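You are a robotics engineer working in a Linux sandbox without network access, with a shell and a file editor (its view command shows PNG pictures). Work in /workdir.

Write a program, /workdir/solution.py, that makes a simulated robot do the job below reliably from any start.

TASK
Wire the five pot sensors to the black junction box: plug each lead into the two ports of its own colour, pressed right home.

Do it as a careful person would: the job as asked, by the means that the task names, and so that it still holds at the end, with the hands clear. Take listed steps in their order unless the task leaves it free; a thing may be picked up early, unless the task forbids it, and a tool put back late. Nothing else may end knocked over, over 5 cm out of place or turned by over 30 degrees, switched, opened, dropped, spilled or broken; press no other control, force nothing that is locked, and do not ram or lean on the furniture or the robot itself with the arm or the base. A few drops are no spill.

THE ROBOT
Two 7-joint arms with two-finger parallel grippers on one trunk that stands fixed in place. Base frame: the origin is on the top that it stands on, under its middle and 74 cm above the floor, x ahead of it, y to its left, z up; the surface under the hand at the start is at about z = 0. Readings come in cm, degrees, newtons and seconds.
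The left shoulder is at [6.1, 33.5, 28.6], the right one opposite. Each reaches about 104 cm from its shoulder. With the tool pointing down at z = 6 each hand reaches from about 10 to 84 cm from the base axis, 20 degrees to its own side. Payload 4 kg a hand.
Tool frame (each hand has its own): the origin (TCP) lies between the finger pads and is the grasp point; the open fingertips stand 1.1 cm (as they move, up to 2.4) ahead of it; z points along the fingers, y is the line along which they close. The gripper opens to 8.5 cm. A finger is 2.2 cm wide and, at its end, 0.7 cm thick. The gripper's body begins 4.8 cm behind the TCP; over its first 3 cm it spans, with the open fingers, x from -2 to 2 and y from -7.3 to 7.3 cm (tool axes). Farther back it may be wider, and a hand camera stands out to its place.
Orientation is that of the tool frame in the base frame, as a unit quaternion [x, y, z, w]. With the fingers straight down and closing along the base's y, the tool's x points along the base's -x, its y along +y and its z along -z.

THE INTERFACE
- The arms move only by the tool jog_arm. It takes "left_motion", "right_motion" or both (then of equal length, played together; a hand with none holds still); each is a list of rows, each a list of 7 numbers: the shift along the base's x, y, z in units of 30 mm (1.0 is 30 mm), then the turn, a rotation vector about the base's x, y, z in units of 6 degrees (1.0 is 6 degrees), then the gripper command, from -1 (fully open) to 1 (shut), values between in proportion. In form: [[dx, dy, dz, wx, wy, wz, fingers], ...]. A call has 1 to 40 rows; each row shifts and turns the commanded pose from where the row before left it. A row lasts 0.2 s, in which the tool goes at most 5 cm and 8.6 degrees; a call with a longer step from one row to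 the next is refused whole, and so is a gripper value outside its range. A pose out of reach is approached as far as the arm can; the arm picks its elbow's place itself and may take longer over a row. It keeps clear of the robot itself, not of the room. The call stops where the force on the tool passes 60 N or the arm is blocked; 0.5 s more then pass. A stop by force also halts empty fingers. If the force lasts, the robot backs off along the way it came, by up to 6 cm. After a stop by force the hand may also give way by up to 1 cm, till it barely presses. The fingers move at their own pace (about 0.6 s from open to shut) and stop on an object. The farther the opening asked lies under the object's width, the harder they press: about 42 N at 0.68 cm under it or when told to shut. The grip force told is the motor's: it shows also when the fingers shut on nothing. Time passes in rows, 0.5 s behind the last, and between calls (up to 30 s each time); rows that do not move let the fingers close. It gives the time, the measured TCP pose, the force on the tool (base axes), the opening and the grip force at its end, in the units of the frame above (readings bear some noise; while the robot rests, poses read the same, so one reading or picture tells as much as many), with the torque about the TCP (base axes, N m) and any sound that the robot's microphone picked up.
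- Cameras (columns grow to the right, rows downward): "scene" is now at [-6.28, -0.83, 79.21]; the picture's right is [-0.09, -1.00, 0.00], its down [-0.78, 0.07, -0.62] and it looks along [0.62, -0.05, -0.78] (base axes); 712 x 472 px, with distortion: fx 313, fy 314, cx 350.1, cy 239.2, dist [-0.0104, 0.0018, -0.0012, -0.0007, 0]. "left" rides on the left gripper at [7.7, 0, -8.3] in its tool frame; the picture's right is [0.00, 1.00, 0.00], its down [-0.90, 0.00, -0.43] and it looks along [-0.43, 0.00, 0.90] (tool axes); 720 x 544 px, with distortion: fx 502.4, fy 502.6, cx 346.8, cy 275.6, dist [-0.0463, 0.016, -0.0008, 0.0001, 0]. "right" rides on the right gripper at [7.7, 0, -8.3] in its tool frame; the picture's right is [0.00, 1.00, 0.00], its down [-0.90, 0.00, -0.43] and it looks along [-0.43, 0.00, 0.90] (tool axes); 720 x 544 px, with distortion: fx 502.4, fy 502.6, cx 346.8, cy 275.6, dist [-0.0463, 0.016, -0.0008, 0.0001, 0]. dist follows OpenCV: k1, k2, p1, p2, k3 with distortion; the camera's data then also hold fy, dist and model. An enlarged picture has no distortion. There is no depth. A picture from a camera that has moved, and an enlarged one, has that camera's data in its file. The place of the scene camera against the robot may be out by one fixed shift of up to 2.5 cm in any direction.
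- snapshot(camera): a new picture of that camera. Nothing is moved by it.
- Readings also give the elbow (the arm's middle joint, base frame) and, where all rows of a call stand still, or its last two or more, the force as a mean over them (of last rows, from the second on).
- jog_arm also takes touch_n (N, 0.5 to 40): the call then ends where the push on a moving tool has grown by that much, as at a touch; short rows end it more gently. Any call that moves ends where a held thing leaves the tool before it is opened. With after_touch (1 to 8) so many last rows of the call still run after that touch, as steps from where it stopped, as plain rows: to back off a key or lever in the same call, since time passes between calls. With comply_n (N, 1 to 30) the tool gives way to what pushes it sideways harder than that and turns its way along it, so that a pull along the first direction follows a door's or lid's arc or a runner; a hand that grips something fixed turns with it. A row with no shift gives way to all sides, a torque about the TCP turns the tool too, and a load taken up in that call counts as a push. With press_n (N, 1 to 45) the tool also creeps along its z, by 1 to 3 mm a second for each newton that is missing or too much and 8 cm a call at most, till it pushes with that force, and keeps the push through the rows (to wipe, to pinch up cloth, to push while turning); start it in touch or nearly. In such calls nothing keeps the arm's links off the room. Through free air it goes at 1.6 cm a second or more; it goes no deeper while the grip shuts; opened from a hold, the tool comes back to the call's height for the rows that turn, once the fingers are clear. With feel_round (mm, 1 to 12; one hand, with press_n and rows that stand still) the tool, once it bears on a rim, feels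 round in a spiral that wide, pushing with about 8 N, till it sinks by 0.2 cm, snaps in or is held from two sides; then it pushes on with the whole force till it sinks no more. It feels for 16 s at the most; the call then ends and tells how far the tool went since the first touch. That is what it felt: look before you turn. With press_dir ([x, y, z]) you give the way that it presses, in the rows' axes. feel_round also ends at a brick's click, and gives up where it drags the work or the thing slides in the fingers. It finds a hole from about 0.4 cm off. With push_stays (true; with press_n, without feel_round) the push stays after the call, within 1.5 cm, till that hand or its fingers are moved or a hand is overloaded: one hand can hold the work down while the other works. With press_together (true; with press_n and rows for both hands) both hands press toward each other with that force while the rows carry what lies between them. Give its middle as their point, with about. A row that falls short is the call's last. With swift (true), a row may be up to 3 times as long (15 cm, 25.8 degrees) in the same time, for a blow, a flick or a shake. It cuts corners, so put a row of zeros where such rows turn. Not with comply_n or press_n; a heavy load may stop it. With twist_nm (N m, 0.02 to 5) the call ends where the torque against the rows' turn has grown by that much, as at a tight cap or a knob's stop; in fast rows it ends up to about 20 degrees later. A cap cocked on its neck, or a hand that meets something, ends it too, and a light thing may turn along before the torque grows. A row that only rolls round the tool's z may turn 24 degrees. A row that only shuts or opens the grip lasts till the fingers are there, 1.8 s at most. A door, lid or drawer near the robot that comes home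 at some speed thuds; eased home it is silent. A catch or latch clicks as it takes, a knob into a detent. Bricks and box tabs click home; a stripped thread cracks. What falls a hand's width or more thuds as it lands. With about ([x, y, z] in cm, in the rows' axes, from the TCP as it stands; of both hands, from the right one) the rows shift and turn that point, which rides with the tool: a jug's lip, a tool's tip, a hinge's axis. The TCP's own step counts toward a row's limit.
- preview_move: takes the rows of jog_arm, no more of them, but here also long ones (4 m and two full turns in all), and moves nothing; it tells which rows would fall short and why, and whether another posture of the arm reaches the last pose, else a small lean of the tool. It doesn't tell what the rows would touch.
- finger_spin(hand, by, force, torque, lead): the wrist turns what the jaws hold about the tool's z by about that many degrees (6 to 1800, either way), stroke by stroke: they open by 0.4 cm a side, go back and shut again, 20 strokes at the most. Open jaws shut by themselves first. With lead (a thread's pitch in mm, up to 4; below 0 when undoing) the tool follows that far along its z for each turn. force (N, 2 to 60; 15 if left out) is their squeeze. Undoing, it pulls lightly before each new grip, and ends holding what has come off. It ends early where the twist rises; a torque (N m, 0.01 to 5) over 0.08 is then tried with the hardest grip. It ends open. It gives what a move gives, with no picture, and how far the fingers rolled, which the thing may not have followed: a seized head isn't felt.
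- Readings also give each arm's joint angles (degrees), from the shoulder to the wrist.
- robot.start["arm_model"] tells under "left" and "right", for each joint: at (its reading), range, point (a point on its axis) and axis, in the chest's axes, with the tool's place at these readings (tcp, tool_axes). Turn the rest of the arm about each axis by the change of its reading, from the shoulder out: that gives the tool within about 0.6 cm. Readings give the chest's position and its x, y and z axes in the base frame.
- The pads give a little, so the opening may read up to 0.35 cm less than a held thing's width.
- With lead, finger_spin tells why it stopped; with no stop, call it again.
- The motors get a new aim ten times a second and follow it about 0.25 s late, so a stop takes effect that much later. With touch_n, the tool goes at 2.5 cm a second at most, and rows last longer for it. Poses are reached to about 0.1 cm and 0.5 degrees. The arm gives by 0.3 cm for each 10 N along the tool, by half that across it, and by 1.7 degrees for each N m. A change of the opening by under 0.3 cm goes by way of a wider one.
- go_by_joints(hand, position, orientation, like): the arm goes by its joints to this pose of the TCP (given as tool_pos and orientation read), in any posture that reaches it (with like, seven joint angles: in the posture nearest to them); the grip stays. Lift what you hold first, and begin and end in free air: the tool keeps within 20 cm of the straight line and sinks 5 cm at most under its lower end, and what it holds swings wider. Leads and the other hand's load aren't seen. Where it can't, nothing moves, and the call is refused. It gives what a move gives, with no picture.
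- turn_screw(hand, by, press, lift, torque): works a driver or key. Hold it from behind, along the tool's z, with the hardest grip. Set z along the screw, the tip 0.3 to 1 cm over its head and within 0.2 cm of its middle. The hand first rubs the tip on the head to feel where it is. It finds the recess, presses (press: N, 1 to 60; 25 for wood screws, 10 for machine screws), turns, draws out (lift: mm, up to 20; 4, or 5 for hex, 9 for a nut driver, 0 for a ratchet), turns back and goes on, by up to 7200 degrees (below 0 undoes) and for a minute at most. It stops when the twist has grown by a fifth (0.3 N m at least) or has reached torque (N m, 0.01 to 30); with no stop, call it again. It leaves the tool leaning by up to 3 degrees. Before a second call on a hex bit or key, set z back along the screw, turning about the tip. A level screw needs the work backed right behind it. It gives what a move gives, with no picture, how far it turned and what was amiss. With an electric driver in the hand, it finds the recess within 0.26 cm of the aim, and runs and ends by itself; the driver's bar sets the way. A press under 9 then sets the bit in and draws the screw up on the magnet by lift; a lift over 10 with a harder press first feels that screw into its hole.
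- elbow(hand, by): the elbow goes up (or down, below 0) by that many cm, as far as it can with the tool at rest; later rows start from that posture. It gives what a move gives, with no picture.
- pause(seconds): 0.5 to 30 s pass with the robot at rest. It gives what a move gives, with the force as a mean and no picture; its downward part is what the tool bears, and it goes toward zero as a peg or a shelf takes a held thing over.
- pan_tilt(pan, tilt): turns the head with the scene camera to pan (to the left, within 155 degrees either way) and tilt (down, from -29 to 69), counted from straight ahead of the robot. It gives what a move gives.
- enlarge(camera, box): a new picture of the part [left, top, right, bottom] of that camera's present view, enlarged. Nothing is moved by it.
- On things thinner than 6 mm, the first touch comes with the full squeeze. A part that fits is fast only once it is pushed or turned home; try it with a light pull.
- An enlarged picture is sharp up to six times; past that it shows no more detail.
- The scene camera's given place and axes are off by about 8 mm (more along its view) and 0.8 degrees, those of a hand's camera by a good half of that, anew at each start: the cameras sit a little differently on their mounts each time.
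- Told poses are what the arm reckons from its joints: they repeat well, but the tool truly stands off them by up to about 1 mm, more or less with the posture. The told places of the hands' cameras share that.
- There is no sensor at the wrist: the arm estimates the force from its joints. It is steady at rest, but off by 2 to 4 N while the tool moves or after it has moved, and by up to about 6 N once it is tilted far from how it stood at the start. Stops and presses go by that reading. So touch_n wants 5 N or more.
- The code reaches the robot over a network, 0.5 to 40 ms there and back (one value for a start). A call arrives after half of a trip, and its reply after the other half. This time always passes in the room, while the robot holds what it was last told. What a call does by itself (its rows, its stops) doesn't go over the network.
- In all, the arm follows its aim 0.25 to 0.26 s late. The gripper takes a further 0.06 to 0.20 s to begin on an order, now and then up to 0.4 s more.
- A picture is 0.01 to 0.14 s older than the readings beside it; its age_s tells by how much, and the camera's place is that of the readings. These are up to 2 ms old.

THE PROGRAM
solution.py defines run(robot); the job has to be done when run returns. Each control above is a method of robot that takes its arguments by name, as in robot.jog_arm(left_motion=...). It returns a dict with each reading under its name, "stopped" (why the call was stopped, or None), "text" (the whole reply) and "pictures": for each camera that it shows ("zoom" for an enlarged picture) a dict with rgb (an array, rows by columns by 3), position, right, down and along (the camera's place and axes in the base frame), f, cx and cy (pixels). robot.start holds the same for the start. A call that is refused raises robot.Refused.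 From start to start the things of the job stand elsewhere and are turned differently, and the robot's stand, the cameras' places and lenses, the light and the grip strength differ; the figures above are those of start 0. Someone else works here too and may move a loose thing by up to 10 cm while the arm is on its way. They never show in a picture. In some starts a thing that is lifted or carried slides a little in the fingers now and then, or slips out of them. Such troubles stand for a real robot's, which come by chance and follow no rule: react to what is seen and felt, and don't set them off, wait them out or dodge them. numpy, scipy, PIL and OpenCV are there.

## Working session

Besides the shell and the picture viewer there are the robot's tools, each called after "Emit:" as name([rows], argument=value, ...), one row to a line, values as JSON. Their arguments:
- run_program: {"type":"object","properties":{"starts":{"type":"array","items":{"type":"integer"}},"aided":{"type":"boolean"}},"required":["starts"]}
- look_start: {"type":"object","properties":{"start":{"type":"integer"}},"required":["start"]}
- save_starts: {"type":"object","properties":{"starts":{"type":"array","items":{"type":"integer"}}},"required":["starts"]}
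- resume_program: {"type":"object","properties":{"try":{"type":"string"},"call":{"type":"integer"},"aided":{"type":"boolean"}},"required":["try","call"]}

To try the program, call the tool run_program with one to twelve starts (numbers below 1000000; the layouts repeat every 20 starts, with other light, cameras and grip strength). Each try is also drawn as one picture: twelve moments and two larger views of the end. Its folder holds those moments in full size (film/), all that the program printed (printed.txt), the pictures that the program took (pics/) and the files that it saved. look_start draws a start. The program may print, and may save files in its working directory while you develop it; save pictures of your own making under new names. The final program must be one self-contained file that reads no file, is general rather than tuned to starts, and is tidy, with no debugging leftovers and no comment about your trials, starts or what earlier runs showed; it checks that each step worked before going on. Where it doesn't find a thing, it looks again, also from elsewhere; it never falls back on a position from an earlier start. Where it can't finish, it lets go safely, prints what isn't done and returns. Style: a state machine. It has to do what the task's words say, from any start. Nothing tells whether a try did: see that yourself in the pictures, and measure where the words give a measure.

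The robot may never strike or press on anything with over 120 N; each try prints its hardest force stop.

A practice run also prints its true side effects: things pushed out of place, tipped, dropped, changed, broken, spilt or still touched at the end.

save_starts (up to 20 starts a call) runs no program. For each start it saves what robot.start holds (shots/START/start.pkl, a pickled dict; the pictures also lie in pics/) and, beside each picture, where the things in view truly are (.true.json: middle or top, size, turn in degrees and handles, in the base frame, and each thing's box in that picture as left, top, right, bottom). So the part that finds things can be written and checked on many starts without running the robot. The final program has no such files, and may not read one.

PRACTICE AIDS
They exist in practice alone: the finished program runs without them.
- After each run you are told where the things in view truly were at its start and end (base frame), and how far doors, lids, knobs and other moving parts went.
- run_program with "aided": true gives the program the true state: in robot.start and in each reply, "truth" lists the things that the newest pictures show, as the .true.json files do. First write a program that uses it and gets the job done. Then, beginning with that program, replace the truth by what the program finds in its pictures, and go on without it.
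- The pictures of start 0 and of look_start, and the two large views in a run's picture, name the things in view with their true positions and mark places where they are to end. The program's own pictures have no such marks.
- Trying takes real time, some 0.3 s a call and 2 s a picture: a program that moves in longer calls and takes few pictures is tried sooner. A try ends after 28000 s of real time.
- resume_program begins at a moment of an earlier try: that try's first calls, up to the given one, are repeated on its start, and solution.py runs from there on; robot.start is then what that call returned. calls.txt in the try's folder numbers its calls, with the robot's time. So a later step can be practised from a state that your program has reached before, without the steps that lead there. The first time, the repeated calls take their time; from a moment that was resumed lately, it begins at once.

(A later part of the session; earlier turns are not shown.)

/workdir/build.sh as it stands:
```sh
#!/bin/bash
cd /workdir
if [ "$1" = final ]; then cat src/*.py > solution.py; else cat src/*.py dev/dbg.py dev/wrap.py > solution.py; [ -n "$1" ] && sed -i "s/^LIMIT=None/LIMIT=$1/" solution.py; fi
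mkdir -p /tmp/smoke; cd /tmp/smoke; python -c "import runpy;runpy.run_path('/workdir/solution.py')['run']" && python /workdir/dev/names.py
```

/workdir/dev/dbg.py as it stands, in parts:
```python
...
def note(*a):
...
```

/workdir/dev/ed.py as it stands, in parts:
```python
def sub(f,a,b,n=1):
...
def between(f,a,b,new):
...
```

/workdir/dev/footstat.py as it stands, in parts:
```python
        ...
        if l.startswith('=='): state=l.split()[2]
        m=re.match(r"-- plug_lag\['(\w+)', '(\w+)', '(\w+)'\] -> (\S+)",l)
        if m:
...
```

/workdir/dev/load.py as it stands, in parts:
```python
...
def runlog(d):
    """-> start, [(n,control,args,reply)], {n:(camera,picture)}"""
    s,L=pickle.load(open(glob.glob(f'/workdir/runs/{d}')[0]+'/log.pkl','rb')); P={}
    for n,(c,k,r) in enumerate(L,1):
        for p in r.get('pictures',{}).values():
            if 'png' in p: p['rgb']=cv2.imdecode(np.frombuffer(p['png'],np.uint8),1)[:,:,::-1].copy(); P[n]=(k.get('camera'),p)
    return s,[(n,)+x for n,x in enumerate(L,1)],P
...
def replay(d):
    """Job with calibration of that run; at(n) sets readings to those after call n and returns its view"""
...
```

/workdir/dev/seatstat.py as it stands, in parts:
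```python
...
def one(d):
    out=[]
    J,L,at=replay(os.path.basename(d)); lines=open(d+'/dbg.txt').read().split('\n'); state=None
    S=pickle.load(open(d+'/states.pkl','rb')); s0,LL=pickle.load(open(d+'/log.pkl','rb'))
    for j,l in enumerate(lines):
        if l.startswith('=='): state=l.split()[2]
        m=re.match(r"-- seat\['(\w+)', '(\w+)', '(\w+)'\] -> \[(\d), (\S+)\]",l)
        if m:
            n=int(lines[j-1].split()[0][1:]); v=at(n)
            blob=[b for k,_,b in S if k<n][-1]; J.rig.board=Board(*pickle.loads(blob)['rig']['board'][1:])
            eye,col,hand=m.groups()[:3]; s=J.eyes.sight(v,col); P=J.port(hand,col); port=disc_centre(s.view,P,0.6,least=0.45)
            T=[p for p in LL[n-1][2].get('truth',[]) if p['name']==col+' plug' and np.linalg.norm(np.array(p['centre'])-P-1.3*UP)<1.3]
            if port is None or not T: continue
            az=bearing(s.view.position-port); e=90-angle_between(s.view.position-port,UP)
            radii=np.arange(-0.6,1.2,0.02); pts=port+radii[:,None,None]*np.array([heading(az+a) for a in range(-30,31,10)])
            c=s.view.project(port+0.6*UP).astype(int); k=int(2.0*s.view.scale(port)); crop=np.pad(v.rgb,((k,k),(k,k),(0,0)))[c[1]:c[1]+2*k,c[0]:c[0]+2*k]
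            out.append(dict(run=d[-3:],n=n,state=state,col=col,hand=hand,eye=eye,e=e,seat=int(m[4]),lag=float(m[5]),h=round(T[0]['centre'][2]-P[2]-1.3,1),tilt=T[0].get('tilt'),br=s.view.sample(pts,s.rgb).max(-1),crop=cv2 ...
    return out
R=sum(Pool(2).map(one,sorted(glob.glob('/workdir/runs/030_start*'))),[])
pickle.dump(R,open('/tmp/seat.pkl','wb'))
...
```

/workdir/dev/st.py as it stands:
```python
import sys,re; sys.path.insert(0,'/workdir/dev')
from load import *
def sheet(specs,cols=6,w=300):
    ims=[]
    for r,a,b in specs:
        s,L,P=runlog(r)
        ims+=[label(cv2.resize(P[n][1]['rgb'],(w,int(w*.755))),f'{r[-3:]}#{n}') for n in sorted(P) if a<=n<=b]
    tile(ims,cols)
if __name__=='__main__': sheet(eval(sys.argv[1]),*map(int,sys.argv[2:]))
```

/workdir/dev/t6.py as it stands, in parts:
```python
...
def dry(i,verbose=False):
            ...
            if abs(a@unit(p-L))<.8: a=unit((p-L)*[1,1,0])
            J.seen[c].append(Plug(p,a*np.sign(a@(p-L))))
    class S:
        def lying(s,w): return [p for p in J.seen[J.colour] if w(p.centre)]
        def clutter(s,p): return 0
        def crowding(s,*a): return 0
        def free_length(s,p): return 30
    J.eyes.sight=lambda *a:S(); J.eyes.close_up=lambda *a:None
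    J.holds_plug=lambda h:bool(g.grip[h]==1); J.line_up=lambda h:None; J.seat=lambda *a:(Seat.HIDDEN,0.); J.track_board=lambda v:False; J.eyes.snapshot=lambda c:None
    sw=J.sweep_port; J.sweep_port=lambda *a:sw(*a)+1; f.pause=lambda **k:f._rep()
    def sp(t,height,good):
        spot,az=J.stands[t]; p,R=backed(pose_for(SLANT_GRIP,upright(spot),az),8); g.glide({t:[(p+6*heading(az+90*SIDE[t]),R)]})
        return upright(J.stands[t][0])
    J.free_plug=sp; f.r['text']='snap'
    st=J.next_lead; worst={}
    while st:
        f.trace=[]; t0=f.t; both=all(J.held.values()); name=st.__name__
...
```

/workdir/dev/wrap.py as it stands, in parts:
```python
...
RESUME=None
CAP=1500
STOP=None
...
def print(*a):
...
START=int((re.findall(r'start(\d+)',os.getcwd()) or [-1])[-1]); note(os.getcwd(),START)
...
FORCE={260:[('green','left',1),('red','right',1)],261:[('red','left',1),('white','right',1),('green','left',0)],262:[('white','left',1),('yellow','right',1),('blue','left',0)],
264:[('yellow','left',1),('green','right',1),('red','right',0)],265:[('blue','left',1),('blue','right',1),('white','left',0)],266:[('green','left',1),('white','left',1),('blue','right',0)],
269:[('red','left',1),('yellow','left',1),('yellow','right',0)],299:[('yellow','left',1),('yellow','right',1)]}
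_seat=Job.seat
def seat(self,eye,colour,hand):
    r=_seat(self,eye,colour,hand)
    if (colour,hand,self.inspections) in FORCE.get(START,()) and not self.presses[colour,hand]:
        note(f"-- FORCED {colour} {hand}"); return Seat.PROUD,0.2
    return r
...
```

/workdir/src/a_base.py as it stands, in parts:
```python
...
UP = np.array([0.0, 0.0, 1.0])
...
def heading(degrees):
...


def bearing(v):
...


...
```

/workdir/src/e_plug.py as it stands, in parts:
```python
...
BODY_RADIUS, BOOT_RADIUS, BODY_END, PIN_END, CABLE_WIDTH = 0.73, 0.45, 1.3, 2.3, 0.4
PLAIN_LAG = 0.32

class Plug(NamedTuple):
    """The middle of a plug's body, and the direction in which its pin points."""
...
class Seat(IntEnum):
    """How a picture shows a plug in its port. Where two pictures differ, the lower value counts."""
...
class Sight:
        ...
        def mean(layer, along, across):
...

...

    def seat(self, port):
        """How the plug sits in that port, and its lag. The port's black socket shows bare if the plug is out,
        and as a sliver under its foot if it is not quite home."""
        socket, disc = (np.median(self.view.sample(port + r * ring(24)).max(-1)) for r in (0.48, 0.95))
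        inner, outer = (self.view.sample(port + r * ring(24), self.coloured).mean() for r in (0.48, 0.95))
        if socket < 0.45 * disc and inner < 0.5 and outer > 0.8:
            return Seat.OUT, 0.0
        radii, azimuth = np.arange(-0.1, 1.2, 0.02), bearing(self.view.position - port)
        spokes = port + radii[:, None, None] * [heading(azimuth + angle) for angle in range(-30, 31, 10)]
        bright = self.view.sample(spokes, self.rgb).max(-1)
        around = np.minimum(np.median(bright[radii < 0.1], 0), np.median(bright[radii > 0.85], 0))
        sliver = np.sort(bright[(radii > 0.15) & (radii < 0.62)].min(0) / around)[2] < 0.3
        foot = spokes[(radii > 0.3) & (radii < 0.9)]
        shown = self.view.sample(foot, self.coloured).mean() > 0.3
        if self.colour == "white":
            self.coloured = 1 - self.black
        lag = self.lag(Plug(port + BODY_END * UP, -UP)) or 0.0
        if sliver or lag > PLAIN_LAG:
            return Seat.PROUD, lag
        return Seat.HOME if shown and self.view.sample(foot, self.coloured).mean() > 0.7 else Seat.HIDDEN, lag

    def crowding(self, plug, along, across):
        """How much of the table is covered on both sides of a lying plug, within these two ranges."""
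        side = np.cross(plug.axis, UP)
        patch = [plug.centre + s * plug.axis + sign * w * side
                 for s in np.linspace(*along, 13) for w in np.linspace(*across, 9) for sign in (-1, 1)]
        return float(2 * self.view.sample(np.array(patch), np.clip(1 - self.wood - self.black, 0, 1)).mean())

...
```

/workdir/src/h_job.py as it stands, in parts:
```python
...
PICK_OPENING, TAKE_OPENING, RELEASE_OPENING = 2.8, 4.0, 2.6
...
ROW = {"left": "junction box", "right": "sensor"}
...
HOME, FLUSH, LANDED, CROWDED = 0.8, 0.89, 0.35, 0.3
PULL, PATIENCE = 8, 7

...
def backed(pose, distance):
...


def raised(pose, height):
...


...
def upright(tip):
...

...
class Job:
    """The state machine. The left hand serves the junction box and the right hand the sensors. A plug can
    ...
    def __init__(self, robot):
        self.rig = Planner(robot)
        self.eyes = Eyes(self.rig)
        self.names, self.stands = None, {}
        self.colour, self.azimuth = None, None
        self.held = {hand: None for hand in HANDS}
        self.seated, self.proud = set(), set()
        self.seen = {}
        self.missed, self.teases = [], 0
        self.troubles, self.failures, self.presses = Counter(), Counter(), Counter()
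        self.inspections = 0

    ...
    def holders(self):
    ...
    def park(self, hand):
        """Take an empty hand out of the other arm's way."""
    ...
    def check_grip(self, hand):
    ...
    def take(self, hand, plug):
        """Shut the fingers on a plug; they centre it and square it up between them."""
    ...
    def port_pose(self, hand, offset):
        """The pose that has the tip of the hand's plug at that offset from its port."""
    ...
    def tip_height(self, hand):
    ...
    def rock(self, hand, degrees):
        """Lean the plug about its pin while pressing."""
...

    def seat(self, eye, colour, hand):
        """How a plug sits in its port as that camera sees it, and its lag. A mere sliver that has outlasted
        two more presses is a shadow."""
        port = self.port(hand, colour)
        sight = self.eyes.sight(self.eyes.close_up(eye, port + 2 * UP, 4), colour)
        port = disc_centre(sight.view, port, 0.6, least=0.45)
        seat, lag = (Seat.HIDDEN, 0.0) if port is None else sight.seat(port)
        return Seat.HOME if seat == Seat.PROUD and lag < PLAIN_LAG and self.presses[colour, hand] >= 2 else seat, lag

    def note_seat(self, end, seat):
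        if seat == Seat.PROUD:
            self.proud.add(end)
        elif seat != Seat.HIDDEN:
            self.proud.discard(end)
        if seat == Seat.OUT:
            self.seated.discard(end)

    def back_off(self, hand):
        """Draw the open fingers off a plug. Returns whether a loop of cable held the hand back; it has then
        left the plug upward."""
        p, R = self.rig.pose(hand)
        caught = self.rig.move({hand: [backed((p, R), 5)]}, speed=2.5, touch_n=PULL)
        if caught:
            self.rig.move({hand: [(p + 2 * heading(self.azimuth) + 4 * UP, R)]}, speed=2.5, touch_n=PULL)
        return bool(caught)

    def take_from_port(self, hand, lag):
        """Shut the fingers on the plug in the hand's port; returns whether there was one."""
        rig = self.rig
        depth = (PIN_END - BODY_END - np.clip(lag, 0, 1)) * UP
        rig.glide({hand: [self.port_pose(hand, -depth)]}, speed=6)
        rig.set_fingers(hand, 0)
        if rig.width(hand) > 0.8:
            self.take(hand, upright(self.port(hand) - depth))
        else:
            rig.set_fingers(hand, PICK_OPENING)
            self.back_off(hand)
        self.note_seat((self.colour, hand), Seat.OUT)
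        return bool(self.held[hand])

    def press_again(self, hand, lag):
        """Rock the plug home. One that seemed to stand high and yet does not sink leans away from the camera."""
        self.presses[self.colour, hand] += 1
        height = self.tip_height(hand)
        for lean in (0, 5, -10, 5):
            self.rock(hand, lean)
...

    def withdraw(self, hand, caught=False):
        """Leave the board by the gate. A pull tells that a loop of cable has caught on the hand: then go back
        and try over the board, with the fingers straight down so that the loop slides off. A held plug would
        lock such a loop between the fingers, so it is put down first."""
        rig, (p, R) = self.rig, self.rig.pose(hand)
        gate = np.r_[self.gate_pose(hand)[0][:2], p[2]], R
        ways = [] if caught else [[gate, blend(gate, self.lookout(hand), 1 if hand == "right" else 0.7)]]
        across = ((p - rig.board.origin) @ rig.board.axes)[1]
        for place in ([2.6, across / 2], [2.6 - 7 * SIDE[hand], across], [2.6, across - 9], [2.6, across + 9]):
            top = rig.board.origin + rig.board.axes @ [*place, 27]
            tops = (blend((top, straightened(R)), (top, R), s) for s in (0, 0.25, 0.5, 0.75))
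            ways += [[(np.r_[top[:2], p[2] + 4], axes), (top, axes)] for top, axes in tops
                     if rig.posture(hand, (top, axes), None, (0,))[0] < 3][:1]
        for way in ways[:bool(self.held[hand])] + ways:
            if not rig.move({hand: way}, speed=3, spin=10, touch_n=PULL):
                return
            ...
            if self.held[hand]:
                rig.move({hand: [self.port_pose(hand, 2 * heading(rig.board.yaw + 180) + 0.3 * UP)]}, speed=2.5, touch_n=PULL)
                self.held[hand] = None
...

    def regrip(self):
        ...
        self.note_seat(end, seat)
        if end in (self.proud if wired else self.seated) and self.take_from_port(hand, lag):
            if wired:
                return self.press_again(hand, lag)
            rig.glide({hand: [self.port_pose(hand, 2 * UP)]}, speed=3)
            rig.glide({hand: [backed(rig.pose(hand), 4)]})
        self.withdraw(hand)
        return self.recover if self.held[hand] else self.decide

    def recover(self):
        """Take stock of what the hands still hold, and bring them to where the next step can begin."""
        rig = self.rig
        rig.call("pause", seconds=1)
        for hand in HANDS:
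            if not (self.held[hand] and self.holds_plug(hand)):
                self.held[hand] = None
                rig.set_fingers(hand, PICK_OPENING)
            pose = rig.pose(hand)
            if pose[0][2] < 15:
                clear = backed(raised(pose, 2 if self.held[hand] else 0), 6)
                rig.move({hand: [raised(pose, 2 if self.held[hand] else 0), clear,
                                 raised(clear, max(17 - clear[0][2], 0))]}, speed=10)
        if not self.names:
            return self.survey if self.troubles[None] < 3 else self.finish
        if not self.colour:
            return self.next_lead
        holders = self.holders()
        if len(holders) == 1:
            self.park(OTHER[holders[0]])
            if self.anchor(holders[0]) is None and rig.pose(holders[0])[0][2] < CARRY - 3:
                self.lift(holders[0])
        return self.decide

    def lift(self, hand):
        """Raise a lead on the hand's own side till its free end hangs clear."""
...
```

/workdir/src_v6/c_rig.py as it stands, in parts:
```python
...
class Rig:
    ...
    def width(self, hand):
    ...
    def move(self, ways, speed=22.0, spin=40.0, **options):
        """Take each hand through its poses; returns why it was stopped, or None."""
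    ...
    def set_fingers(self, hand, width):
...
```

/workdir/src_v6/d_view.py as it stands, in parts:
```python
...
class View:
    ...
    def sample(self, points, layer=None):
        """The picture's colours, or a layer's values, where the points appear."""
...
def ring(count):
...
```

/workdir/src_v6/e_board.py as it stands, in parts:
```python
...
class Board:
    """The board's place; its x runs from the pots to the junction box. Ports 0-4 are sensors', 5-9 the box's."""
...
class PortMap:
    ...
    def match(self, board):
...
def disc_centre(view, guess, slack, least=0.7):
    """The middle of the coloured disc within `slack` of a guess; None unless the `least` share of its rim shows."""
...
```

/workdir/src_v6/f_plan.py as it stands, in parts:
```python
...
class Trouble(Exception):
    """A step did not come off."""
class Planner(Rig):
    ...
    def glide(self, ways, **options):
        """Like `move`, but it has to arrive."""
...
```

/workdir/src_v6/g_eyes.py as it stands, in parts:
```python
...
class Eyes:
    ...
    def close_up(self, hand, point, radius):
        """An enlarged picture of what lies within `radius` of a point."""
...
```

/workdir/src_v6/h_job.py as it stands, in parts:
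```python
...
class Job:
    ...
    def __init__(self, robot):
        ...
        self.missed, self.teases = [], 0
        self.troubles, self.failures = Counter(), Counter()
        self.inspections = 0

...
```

View /workdir/view/a.png

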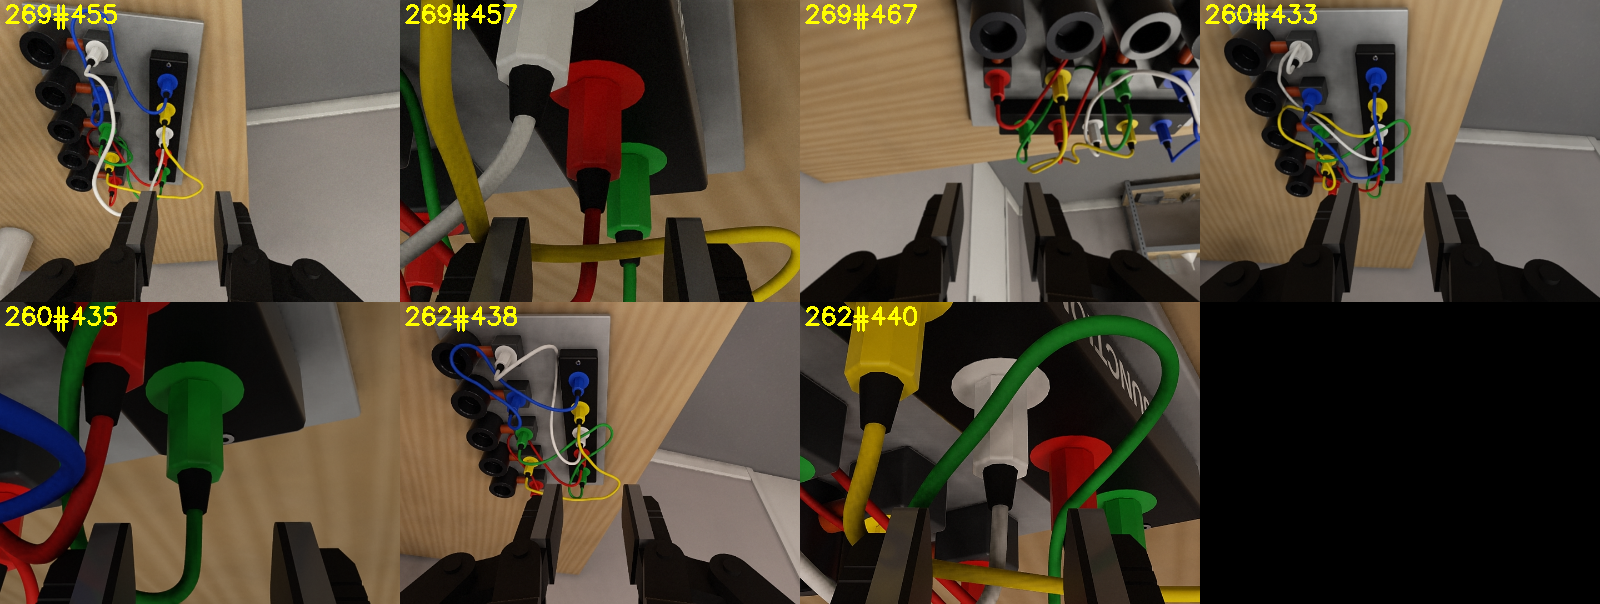

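```bash
cd /workdir && cat > /tmp/e3.py <<'EOF'
import sys; sys.path.insert(0,'/workdir/dev')
from ed import *
E='src/e_plug.py'
sub(E,'PLAIN_LAG = 0.32','PLAIN_LAG = 0.4')
between(E,'    def seat(self, port):','    def crowding(self','''    def seat(self, port):
        """How the plug sits in that port, and its lag. The port's black socket shows bare if the plug is out,
        and as a gap under its foot if it stands proud."""
        radii, azimuth = np.arange(-0.1, 1.2, 0.02), bearing(self.view.position - port)
        spokes = port + radii[:, None, None] * [heading(azimuth + angle) for angle in range(-30, 31, 10)]
        bright, foot = self.view.sample(spokes, self.rgb).max(-1), spokes[(radii > 0.3) & (radii < 0.9)]
        body, disc = np.median(bright[radii < 0.1], 0), np.median(bright[radii > 0.85], 0)
        darkest = bright[(radii > 0.15) & (radii < 0.62)].min(0)
        share = lambda points: self.view.sample(points, self.coloured).mean()
        socket = np.median(self.view.sample(port + 0.48 * ring(24), self.rgb).max(-1))
        bare = socket < 0.45 * np.median(disc) and share(port + 0.48 * ring(24)) < 0.5 and share(port + 0.95 * ring(24)) > 0.6
        if bare and share(port + 1.8 * UP + 0.4 * ring(24)) < 0.3:
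            return Seat.OUT, 0.0
        gap, shown = bare or np.sort(darkest / np.minimum(body, disc))[2] < 0.14, share(foot) > 0.3
        if self.colour == "white":
            self.coloured = 1 - self.black
        lag = self.lag(Plug(port + BODY_END * UP, -UP)) or 0.0
        if gap or lag > PLAIN_LAG:
            return Seat.PROUD, lag
        return Seat.HOME if shown and share(foot) > 0.7 else Seat.HIDDEN, lag

''')
sub(H,'self.troubles, self.failures, self.presses = Counter(), Counter(), Counter()','self.troubles, self.failures = Counter(), Counter()')
sub(H,'''PULL, PATIENCE = 8, 7''','''WARY = {"speed": 1.2, "spin": 6, "touch_n": 8}
PATIENCE = 7''')
between(H,'    def seat(self, eye','    def note_seat(self','''    def seat(self, eye, colour, hand):
        """How a plug sits in its port as that camera sees it, and its lag."""
        port = self.port(hand, colour)
        sight = self.eyes.sight(self.eyes.close_up(eye, port + 2 * UP, 4), colour)
        port = disc_centre(sight.view, port, 0.6, least=0.45)
        return (Seat.HIDDEN, 0.0) if port is None else sight.seat(port)

''')
between(H,'    def back_off(self','    def withdraw(self','''    def back_off(self, hand):
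        """Draw the open fingers off a plug. Returns whether a loop of cable held the hand back; it has then
        left the plug upward."""
        rig, pose = self.rig, self.rig.pose(hand)
        rig.move({hand: [backed(pose, 1.5)]}, speed=10)
        caught = rig.move({hand: [backed(pose, 5)]}, **WARY)
        if caught:
            rig.move({hand: [raised(pose, 4)]}, **WARY)
        return bool(caught)

    def let_go(self):
        hand = self.holders()[0]
        end = self.colour, hand
        self.check_grip(hand)
        self.held[hand] = None
        self.seated.add(end)
        self.failures.clear()
        self.rig.set_fingers(hand, RELEASE_OPENING)
        caught = self.back_off(hand)
        self.note_seat(end, self.seat(hand, *end)[0])
        self.withdraw(hand, caught)
        if end not in self.seated:
            raise Trouble(f"the plug has not stayed in the {ROW[hand]} port")
        if hand == "left":
            self.park(hand)
        return self.decide

''')
sub(H,'rig.move({hand: way}, speed=3, spin=10, touch_n=PULL)','rig.move({hand: way}, **WARY)')
sub(H,'0.3 * UP)]}, speed=2.5, touch_n=PULL)','0.3 * UP)]}, **WARY)')
between(H,'''        if end in (self.proud if wired else self.seated) and self.take_from_port(hand, lag):''','    def recover(self):','''        if end in (self.proud if wired else self.seated) and self.take_from_port(hand, lag):
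            if wired:
                return self.press_again(hand, lag)
            rig.glide({hand: [self.port_pose(hand, 2 * UP)]}, speed=3)
            rig.glide({hand: [backed(rig.pose(hand), 4)]})
        self.withdraw(hand)
        return self.recover if self.held[hand] else self.decide

    def take_from_port(self, hand, lag):
        """Shut the fingers on the plug in the hand's port; returns whether they hold it. A cable may lie in
        their way, or the port may be empty."""
        rig, start = self.rig, self.rig.pose(hand)
        depth = (PIN_END - BODY_END - np.clip(lag, 0, 1)) * UP
        if not rig.move({hand: [self.port_pose(hand, -depth)]}, **WARY):
            rig.set_fingers(hand, 0)
            if rig.width(hand) > 0.8:
                self.take(hand, upright(self.port(hand) - depth))
            self.note_seat((self.colour, hand), Seat.OUT)
        if not self.held[hand]:
            rig.set_fingers(hand, PICK_OPENING)
            rig.glide({hand: [start]}, speed=10)
        return bool(self.held[hand])

    def press_again(self, hand, lag):
        """Rock the plug home. One that seemed to stand high and yet does not sink leans away from the camera."""
        height = self.tip_height(hand)
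        for lean in (0, 5, -10, 5):
            self.rock(hand, lean)
        if lag > PLAIN_LAG and height - self.tip_height(hand) < 0.12:
            self.rock(hand, -min(20 * lag, 9))
        return self.let_go

''')
between('dev/wrap.py','FORCE={','_seat=Job.seat','FORCE={}\n')
sub('dev/wrap.py','''    if (colour,hand,self.inspections) in FORCE.get(START,()) and not self.presses[colour,hand]:
        note(f"-- FORCED {colour} {hand}"); return Seat.PROUD,0.2''','''    if (colour,hand) in FORCE.get(START,()) and self.inspections==1:
        if self.colour: FORCE[START].remove((colour,hand))
        note(f"-- FORCED {colour} {hand}"); return Seat.PROUD,0.0''')
sub('dev/wrap.py','CAP=1500','CAP=1650')
EOF
python /tmp/e3.py && ./build.sh && grep -n PULL src/*.py; cat > dev/seat3.py <<'EOF'
import sys,re; sys.path.insert(0,'/workdir/dev')
from load import *
from multiprocessing import Pool
def one(d):
    out=[]
    J,L,at=replay(os.path.basename(d)); lines=open(d+'/dbg.txt').read().split('\n'); state=None
    S=pickle.load(open(d+'/states.pkl','rb')); s0,LL=pickle.load(open(d+'/log.pkl','rb'))
    for j,l in enumerate(lines):
        if l.startswith('=='): state=l.split()[2]
        m=re.match(r"-- seat\['(\w+)', '(\w+)', '(\w+)'\] -> \[(\d), (\S+)\]",l); m2=re.match(r"-- plug_lag\['(\w+)', '(\w+)', '(\w+)'\] -> (\S+)",l)
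        m3=re.match(r"-- line_up\['(\w+)'\]",l)
        if m or m2:
            n=int(lines[j-1].split()[0][1:]); v=at(n)
            blob=[b for k,_,b in S if k<n][-1]; J.rig.board=Board(*pickle.loads(blob)['rig']['board'][1:])
            if m: eye,col,hand=m.groups()[:3]
            else: eye,hand,col=m2.groups()[:3]
            P=J.port(hand,col); J.eyes.close_up=lambda *a:v; s,lag=J.seat(eye,col,hand)
            if 'truth' in LL[n-1][2]:
                T=[p for p in LL[n-1][2]['truth'] if p['name']==col+' plug' and np.linalg.norm(np.array(p['centre'])-P-1.3*UP)<1.3]
                h=str(abs(round(float(T[0]['centre'][2]-P[2]-1.3),1))) if T else 'none'
            else: h='?inf' if m2[4]=='inf' else '?'
            out.append((h,s.name,d[-3:],n,col))
        if m3 and '030' in d:
            n=int(lines[j-1].split()[0][1:]); v=at(n); hand=m3[1]
            st=pickle.loads([b for k,_,b in S if k<n][-1]); J.rig.board=Board(*st['rig']['board'][1:]); col=st['job']['colour']
            J.eyes.close_up=lambda *a:v; out.append(('hover',J.seat(hand,col,hand)[0].name,d[-3:],n,col))
    return out
R=sum(Pool(2).map(one,sorted(glob.glob('/workdir/runs/030_start*')+glob.glob('/workdir/runs/02[679]_start*'))),[])
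print(sorted(Counter(r[:2] for r in R).items()))
print([r for r in R if (r[0] in('0.0','0.1','?') and r[1] in('PROUD','OUT')) or r[0] in('none','?inf') or (r[0] in('0.2','0.3','0.4') and r[1]!='PROUD')])
EOF
cd dev; time python seat3.py
```

```text
[(('0.0', 'HIDDEN'), 47), (('0.0', 'HOME'), 486), (('0.0', 'PROUD'), 3), (('0.1', 'HIDDEN'), 8), (('0.1', 'HOME'), 118), (('0.1', 'PROUD'), 6), (('0.2', 'HIDDEN'), 1), (('0.2', 'HOME'), 6), (('0.2', 'PROUD'), 8), (('0.3', 'HIDDEN'), 1), (('0.3', 'PROUD'), 24), (('0.4', 'PROUD'), 5), (('?', 'HIDDEN'), 55), (('?', 'HOME'), 386), (('?', 'OUT'), 1), (('?', 'PROUD'), 1), (('?inf', 'HIDDEN'), 1), (('?inf', 'OUT'), 4), (('hover', 'HIDDEN'), 12), (('hover', 'HOME'), 2), (('hover', 'OUT'), 104), (('hover', 'PROUD'), 12), (('none', 'OUT'), 4), (('none', 'PROUD'), 1)]
[('?', 'PROUD', '213', 184, 'red'), ('?inf', 'OUT', '224', 578, 'green'), ('?', 'OUT', '224', 579, 'green'), ('?inf', 'OUT', '224', 585, 'green'), ('?inf', 'OUT', '225', 586, 'green'), ('?inf', 'OUT', '225', 593, 'green'), ('?inf', 'HIDDEN', '225', 610, 'green'), ('0.0', 'PROUD', '243', 189, 'red'), ('0.2', 'HOME', '243', 424, 'yellow'), ('0.1', 'PROUD', '260', 445, 'green'), ('0.2', 'HIDDEN', '260', 506, 'red'), ('0.1', 'PROUD', '260', 533, 'red'), ('0.1', 'PROUD', '261', 477, 'white'), ('0.1', 'PROUD', '263', 196, 'red'), ('0.2', 'HOME', '265', 479, 'blue'), ('0.2', 'HOME', '265', 497, 'blue'), ('0.2', 'HOME', '265', 531, 'blue'), ('0.2', 'HOME', '266', 480, 'white'), ('0.1', 'PROUD', '266', 496, 'green'), ('0.1', 'PROUD', '266', 521, 'green'), ('0.2', 'HOME', '266', 659, 'blue'), ('0.0', 'PROUD', '303', 190, 'red'), ('0.0', 'PROUD', '323', 184, 'red'), ('0.3', 'HIDDEN', '323', 446, 'white'), ('none', 'OUT', '323', 478, 'blue'), ('none', 'PROUD', '323', 596, 'white'), ('none',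 'OUT', '323', 604, 'white'), ('none', 'OUT', '323', 608, 'white'), ('none', 'OUT', '323', 614, 'white')]
real	1m51.918s
user	3m18.606s
sys	0m15.860s
```

```bash
cd /workdir/dev && python st.py "[('029_start243',189,189),('030_start303',190,190),('030_start323',184,184),('030_start263',196,196),('026_start213',184,184),('030_start260',533,533),('029_start243',424,424),('030_start323',596,596)]" 4 400
```

```text
(no output)
```

View /workdir/view/a.png

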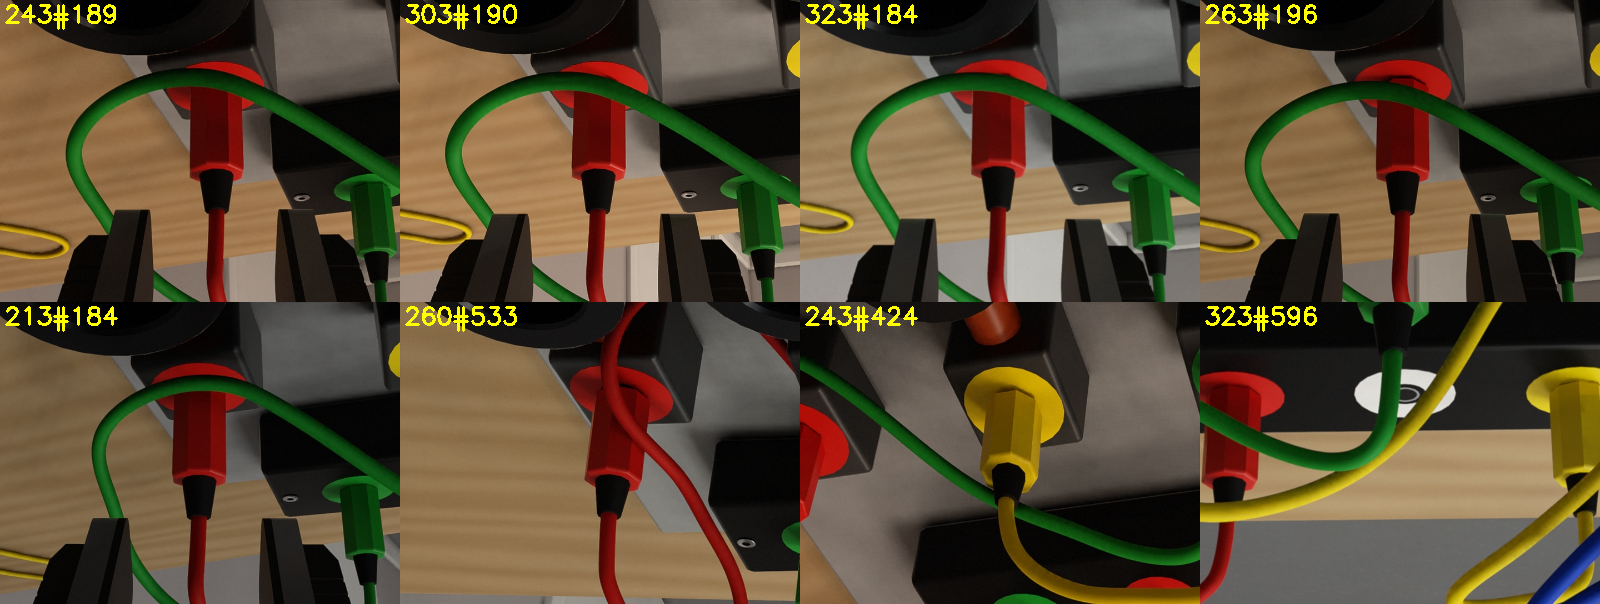

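```bash
cd /workdir && cat > /tmp/e4.py <<'EOF'
import sys; sys.path.insert(0,'/workdir/dev')
from ed import *
E='src/e_plug.py'
between(E,'    def seat(self, port):','    def crowding(self','''    def seat(self, port):
        """How the plug sits in that port, and its lag. The port's black socket shows bare if the plug is out,
        and as a gap under its foot if it stands proud."""
        share = lambda points: self.view.sample(points, self.coloured).mean()
        socket, disc, middle = port + 0.48 * ring(24), port + 0.95 * ring(24), port + 1.8 * UP + 0.4 * ring(24)
        dark, light = (np.median(self.view.sample(points).max(-1)) for points in (socket, disc))
        if dark < 0.45 * light and share(socket) < 0.5 and share(disc) > 0.8 and share(middle) < 0.3:
            return Seat.OUT, 0.0
        radii, azimuth = np.arange(-0.1, 1.2, 0.02), bearing(self.view.position - port)
        spokes = port + radii[:, None, None] * [heading(azimuth + angle) for angle in range(-30, 31, 10)]
        bright, foot = self.view.sample(spokes, self.rgb).max(-1) + 0.1, spokes[(radii > 0.3) & (radii < 0.9)]
        above, before = np.median(bright[radii < 0.1], 0), np.median(bright[radii > 0.85], 0)
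        gaps = bright[(radii > 0.15) & (radii < 0.62)].min(0) < 0.14 * np.clip(above, 0.3 * before, before)
        shown = share(foot) > 0.3
        if self.colour == "white":
            self.coloured = 1 - self.black
        lag = self.lag(Plug(port + BODY_END * UP, -UP)) or 0.0
        if gaps.sum() >= 3 or lag > PLAIN_LAG:
            return Seat.PROUD, lag
        return Seat.HOME if shown and share(foot) > 0.7 else Seat.HIDDEN, lag

''')
sub(E,'.max(-1) + 0.1, spokes','.max(-1), spokes')
EOF
python /tmp/e4.py && ./build.sh && cd dev && python seat3.py
```

```text
[(('0.0', 'HIDDEN'), 50), (('0.0', 'HOME'), 486), (('0.1', 'HIDDEN'), 8), (('0.1', 'HOME'), 119), (('0.1', 'PROUD'), 5), (('0.2', 'HIDDEN'), 1), (('0.2', 'HOME'), 6), (('0.2', 'PROUD'), 8), (('0.3', 'HIDDEN'), 1), (('0.3', 'PROUD'), 24), (('0.4', 'PROUD'), 5), (('?', 'HIDDEN'), 57), (('?', 'HOME'), 386), (('?inf', 'OUT'), 5), (('hover', 'HIDDEN'), 11), (('hover', 'HOME'), 14), (('hover', 'OUT'), 105), (('none', 'HIDDEN'), 1), (('none', 'OUT'), 3), (('none', 'PROUD'), 1)]
[('?inf', 'OUT', '224', 578, 'green'), ('?inf', 'OUT', '224', 585, 'green'), ('?inf', 'OUT', '225', 586, 'green'), ('?inf', 'OUT', '225', 593, 'green'), ('?inf', 'OUT', '225', 610, 'green'), ('0.2', 'HOME', '243', 424, 'yellow'), ('0.1', 'PROUD', '260', 445, 'green'), ('0.2', 'HIDDEN', '260', 506, 'red'), ('0.1', 'PROUD', '260', 533, 'red'), ('0.1', 'PROUD', '261', 477, 'white'), ('0.2', 'HOME', '265', 479, 'blue'), ('0.2', 'HOME', '265', 497, 'blue'), ('0.2', 'HOME', '265', 531, 'blue'), ('0.2', 'HOME', '266', 480, 'white'), ('0.1', 'PROUD', '266', 496, 'green'), ('0.1', 'PROUD', '266', 521, 'green'), ('0.2', 'HOME', '266', 659, 'blue'), ('0.3', 'HIDDEN', '323', 446, 'white'), ('none', 'HIDDEN', '323', 478, 'blue'), ('none', 'PROUD', '323',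 596, 'white'), ('none', 'OUT', '323', 604, 'white'), ('none', 'OUT', '323', 608, 'white'), ('none', 'OUT', '323', 614, 'white')]
```

```bash
cd /workdir && cat > /tmp/e5.py <<'EOF'
import sys; sys.path.insert(0,'/workdir/dev')
from ed import *
E='src/e_plug.py'
sub(E,'''        if dark < 0.45 * light and share(socket) < 0.5 and share(disc) > 0.8 and share(middle) < 0.3:
''','''        bare = dark < 0.45 * light and share(socket) < 0.5 and share(disc) > 0.8
        if bare and share(middle) < 0.3:
''')
sub(E,'shown = share(foot) > 0.3','shown = share(foot) > 0.3 and not bare')
sub(E,'''        lag = self.lag(Plug(port + BODY_END * UP, -UP)) or 0.0
        if gaps.sum() >= 3 or lag > PLAIN_LAG:
            return Seat.PROUD, lag
        return Seat.HOME if shown and share(foot) > 0.7 else Seat.HIDDEN, lag
''','''        lag = self.lag(Plug(port + BODY_END * UP, -UP))
        if gaps.sum() >= 3 or (bare if lag is None else lag > PLAIN_LAG):
            return Seat.PROUD, lag or 0.0
        return Seat.HOME if shown and share(foot) > 0.7 else Seat.HIDDEN, 0.0
''')
sub('dev/wrap.py','FORCE={}','''FORCE={280:[('red','right')],281:[('white','right')],282:[('yellow','left')],285:[('blue','right')],286:[('green','left')]}''')
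EOF
python /tmp/e5.py && ./build.sh && cd dev && python seat3.py | head -1; sed -i 's/J.seat=lambda \*a:(Seat.HIDDEN,0.)/J.seat=lambda *a:(Seat.HIDDEN,0.)/' t6.py; python t6.py 3 | tail -12
```

```text
[(('0.0', 'HIDDEN'), 50), (('0.0', 'HOME'), 486), (('0.1', 'HIDDEN'), 8), (('0.1', 'HOME'), 119), (('0.1', 'PROUD'), 5), (('0.2', 'HIDDEN'), 1), (('0.2', 'HOME'), 6), (('0.2', 'PROUD'), 8), (('0.3', 'HIDDEN'), 1), (('0.3', 'PROUD'), 24), (('0.4', 'PROUD'), 5), (('?', 'HIDDEN'), 57), (('?', 'HOME'), 386), (('?inf', 'OUT'), 5), (('hover', 'HIDDEN'), 15), (('hover', 'OUT'), 105), (('hover', 'PROUD'), 10), (('none', 'HIDDEN'), 1), (('none', 'OUT'), 3), (('none', 'PROUD'), 1)]
  jog right [41. 13. 23.] [70. 35. -0. 83. 40. 60. 82.] elbow [ 15. -10.  63.]
== None inspect
  jog left [40. 48. 30.] [-69.  18. -59.  96.  16.  75. -73.] elbow [10. 45. 69.]
  joints right [35.  8. 23.] [78. 29.  0. 97. 46. 61. 67.] 15 deg elbow [ 11. -13.  65.]
  jog left [40. 48. 30.] [-69.  18. -59.  96.  16.  75. -73.] elbow [10. 45. 69.]
  joints right [38. 17. 23.] [75. 52. -0. 52. 36. 92. 65.] 45 deg elbow [15. -1. 54.]
  joints right [ 36. -24.  30.] [-50.  12. -77. 104.  12.  73. 150.] 125 deg elbow [ 10. -40.  70.]
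  joints left [46. 24. 23.] [-15.  16.  -0. 120. -53.  51. -63.] 69 deg elbow [17. 36. 69.]
== None finish
  joints left [40. 48. 30.] [-69.  18. -59.  96.  16.  75. -73.] 69 deg elbow [10. 45. 69.]
  jog right [ 36. -24.  30.] [-50.  12. -77. 104.  12.  73. 150.] elbow [ 10. -40.  70.]
3 t=55/952 dev 1.2 [([31.0, 6.0], -120), ([31.0, 16.0], 40)] 
```

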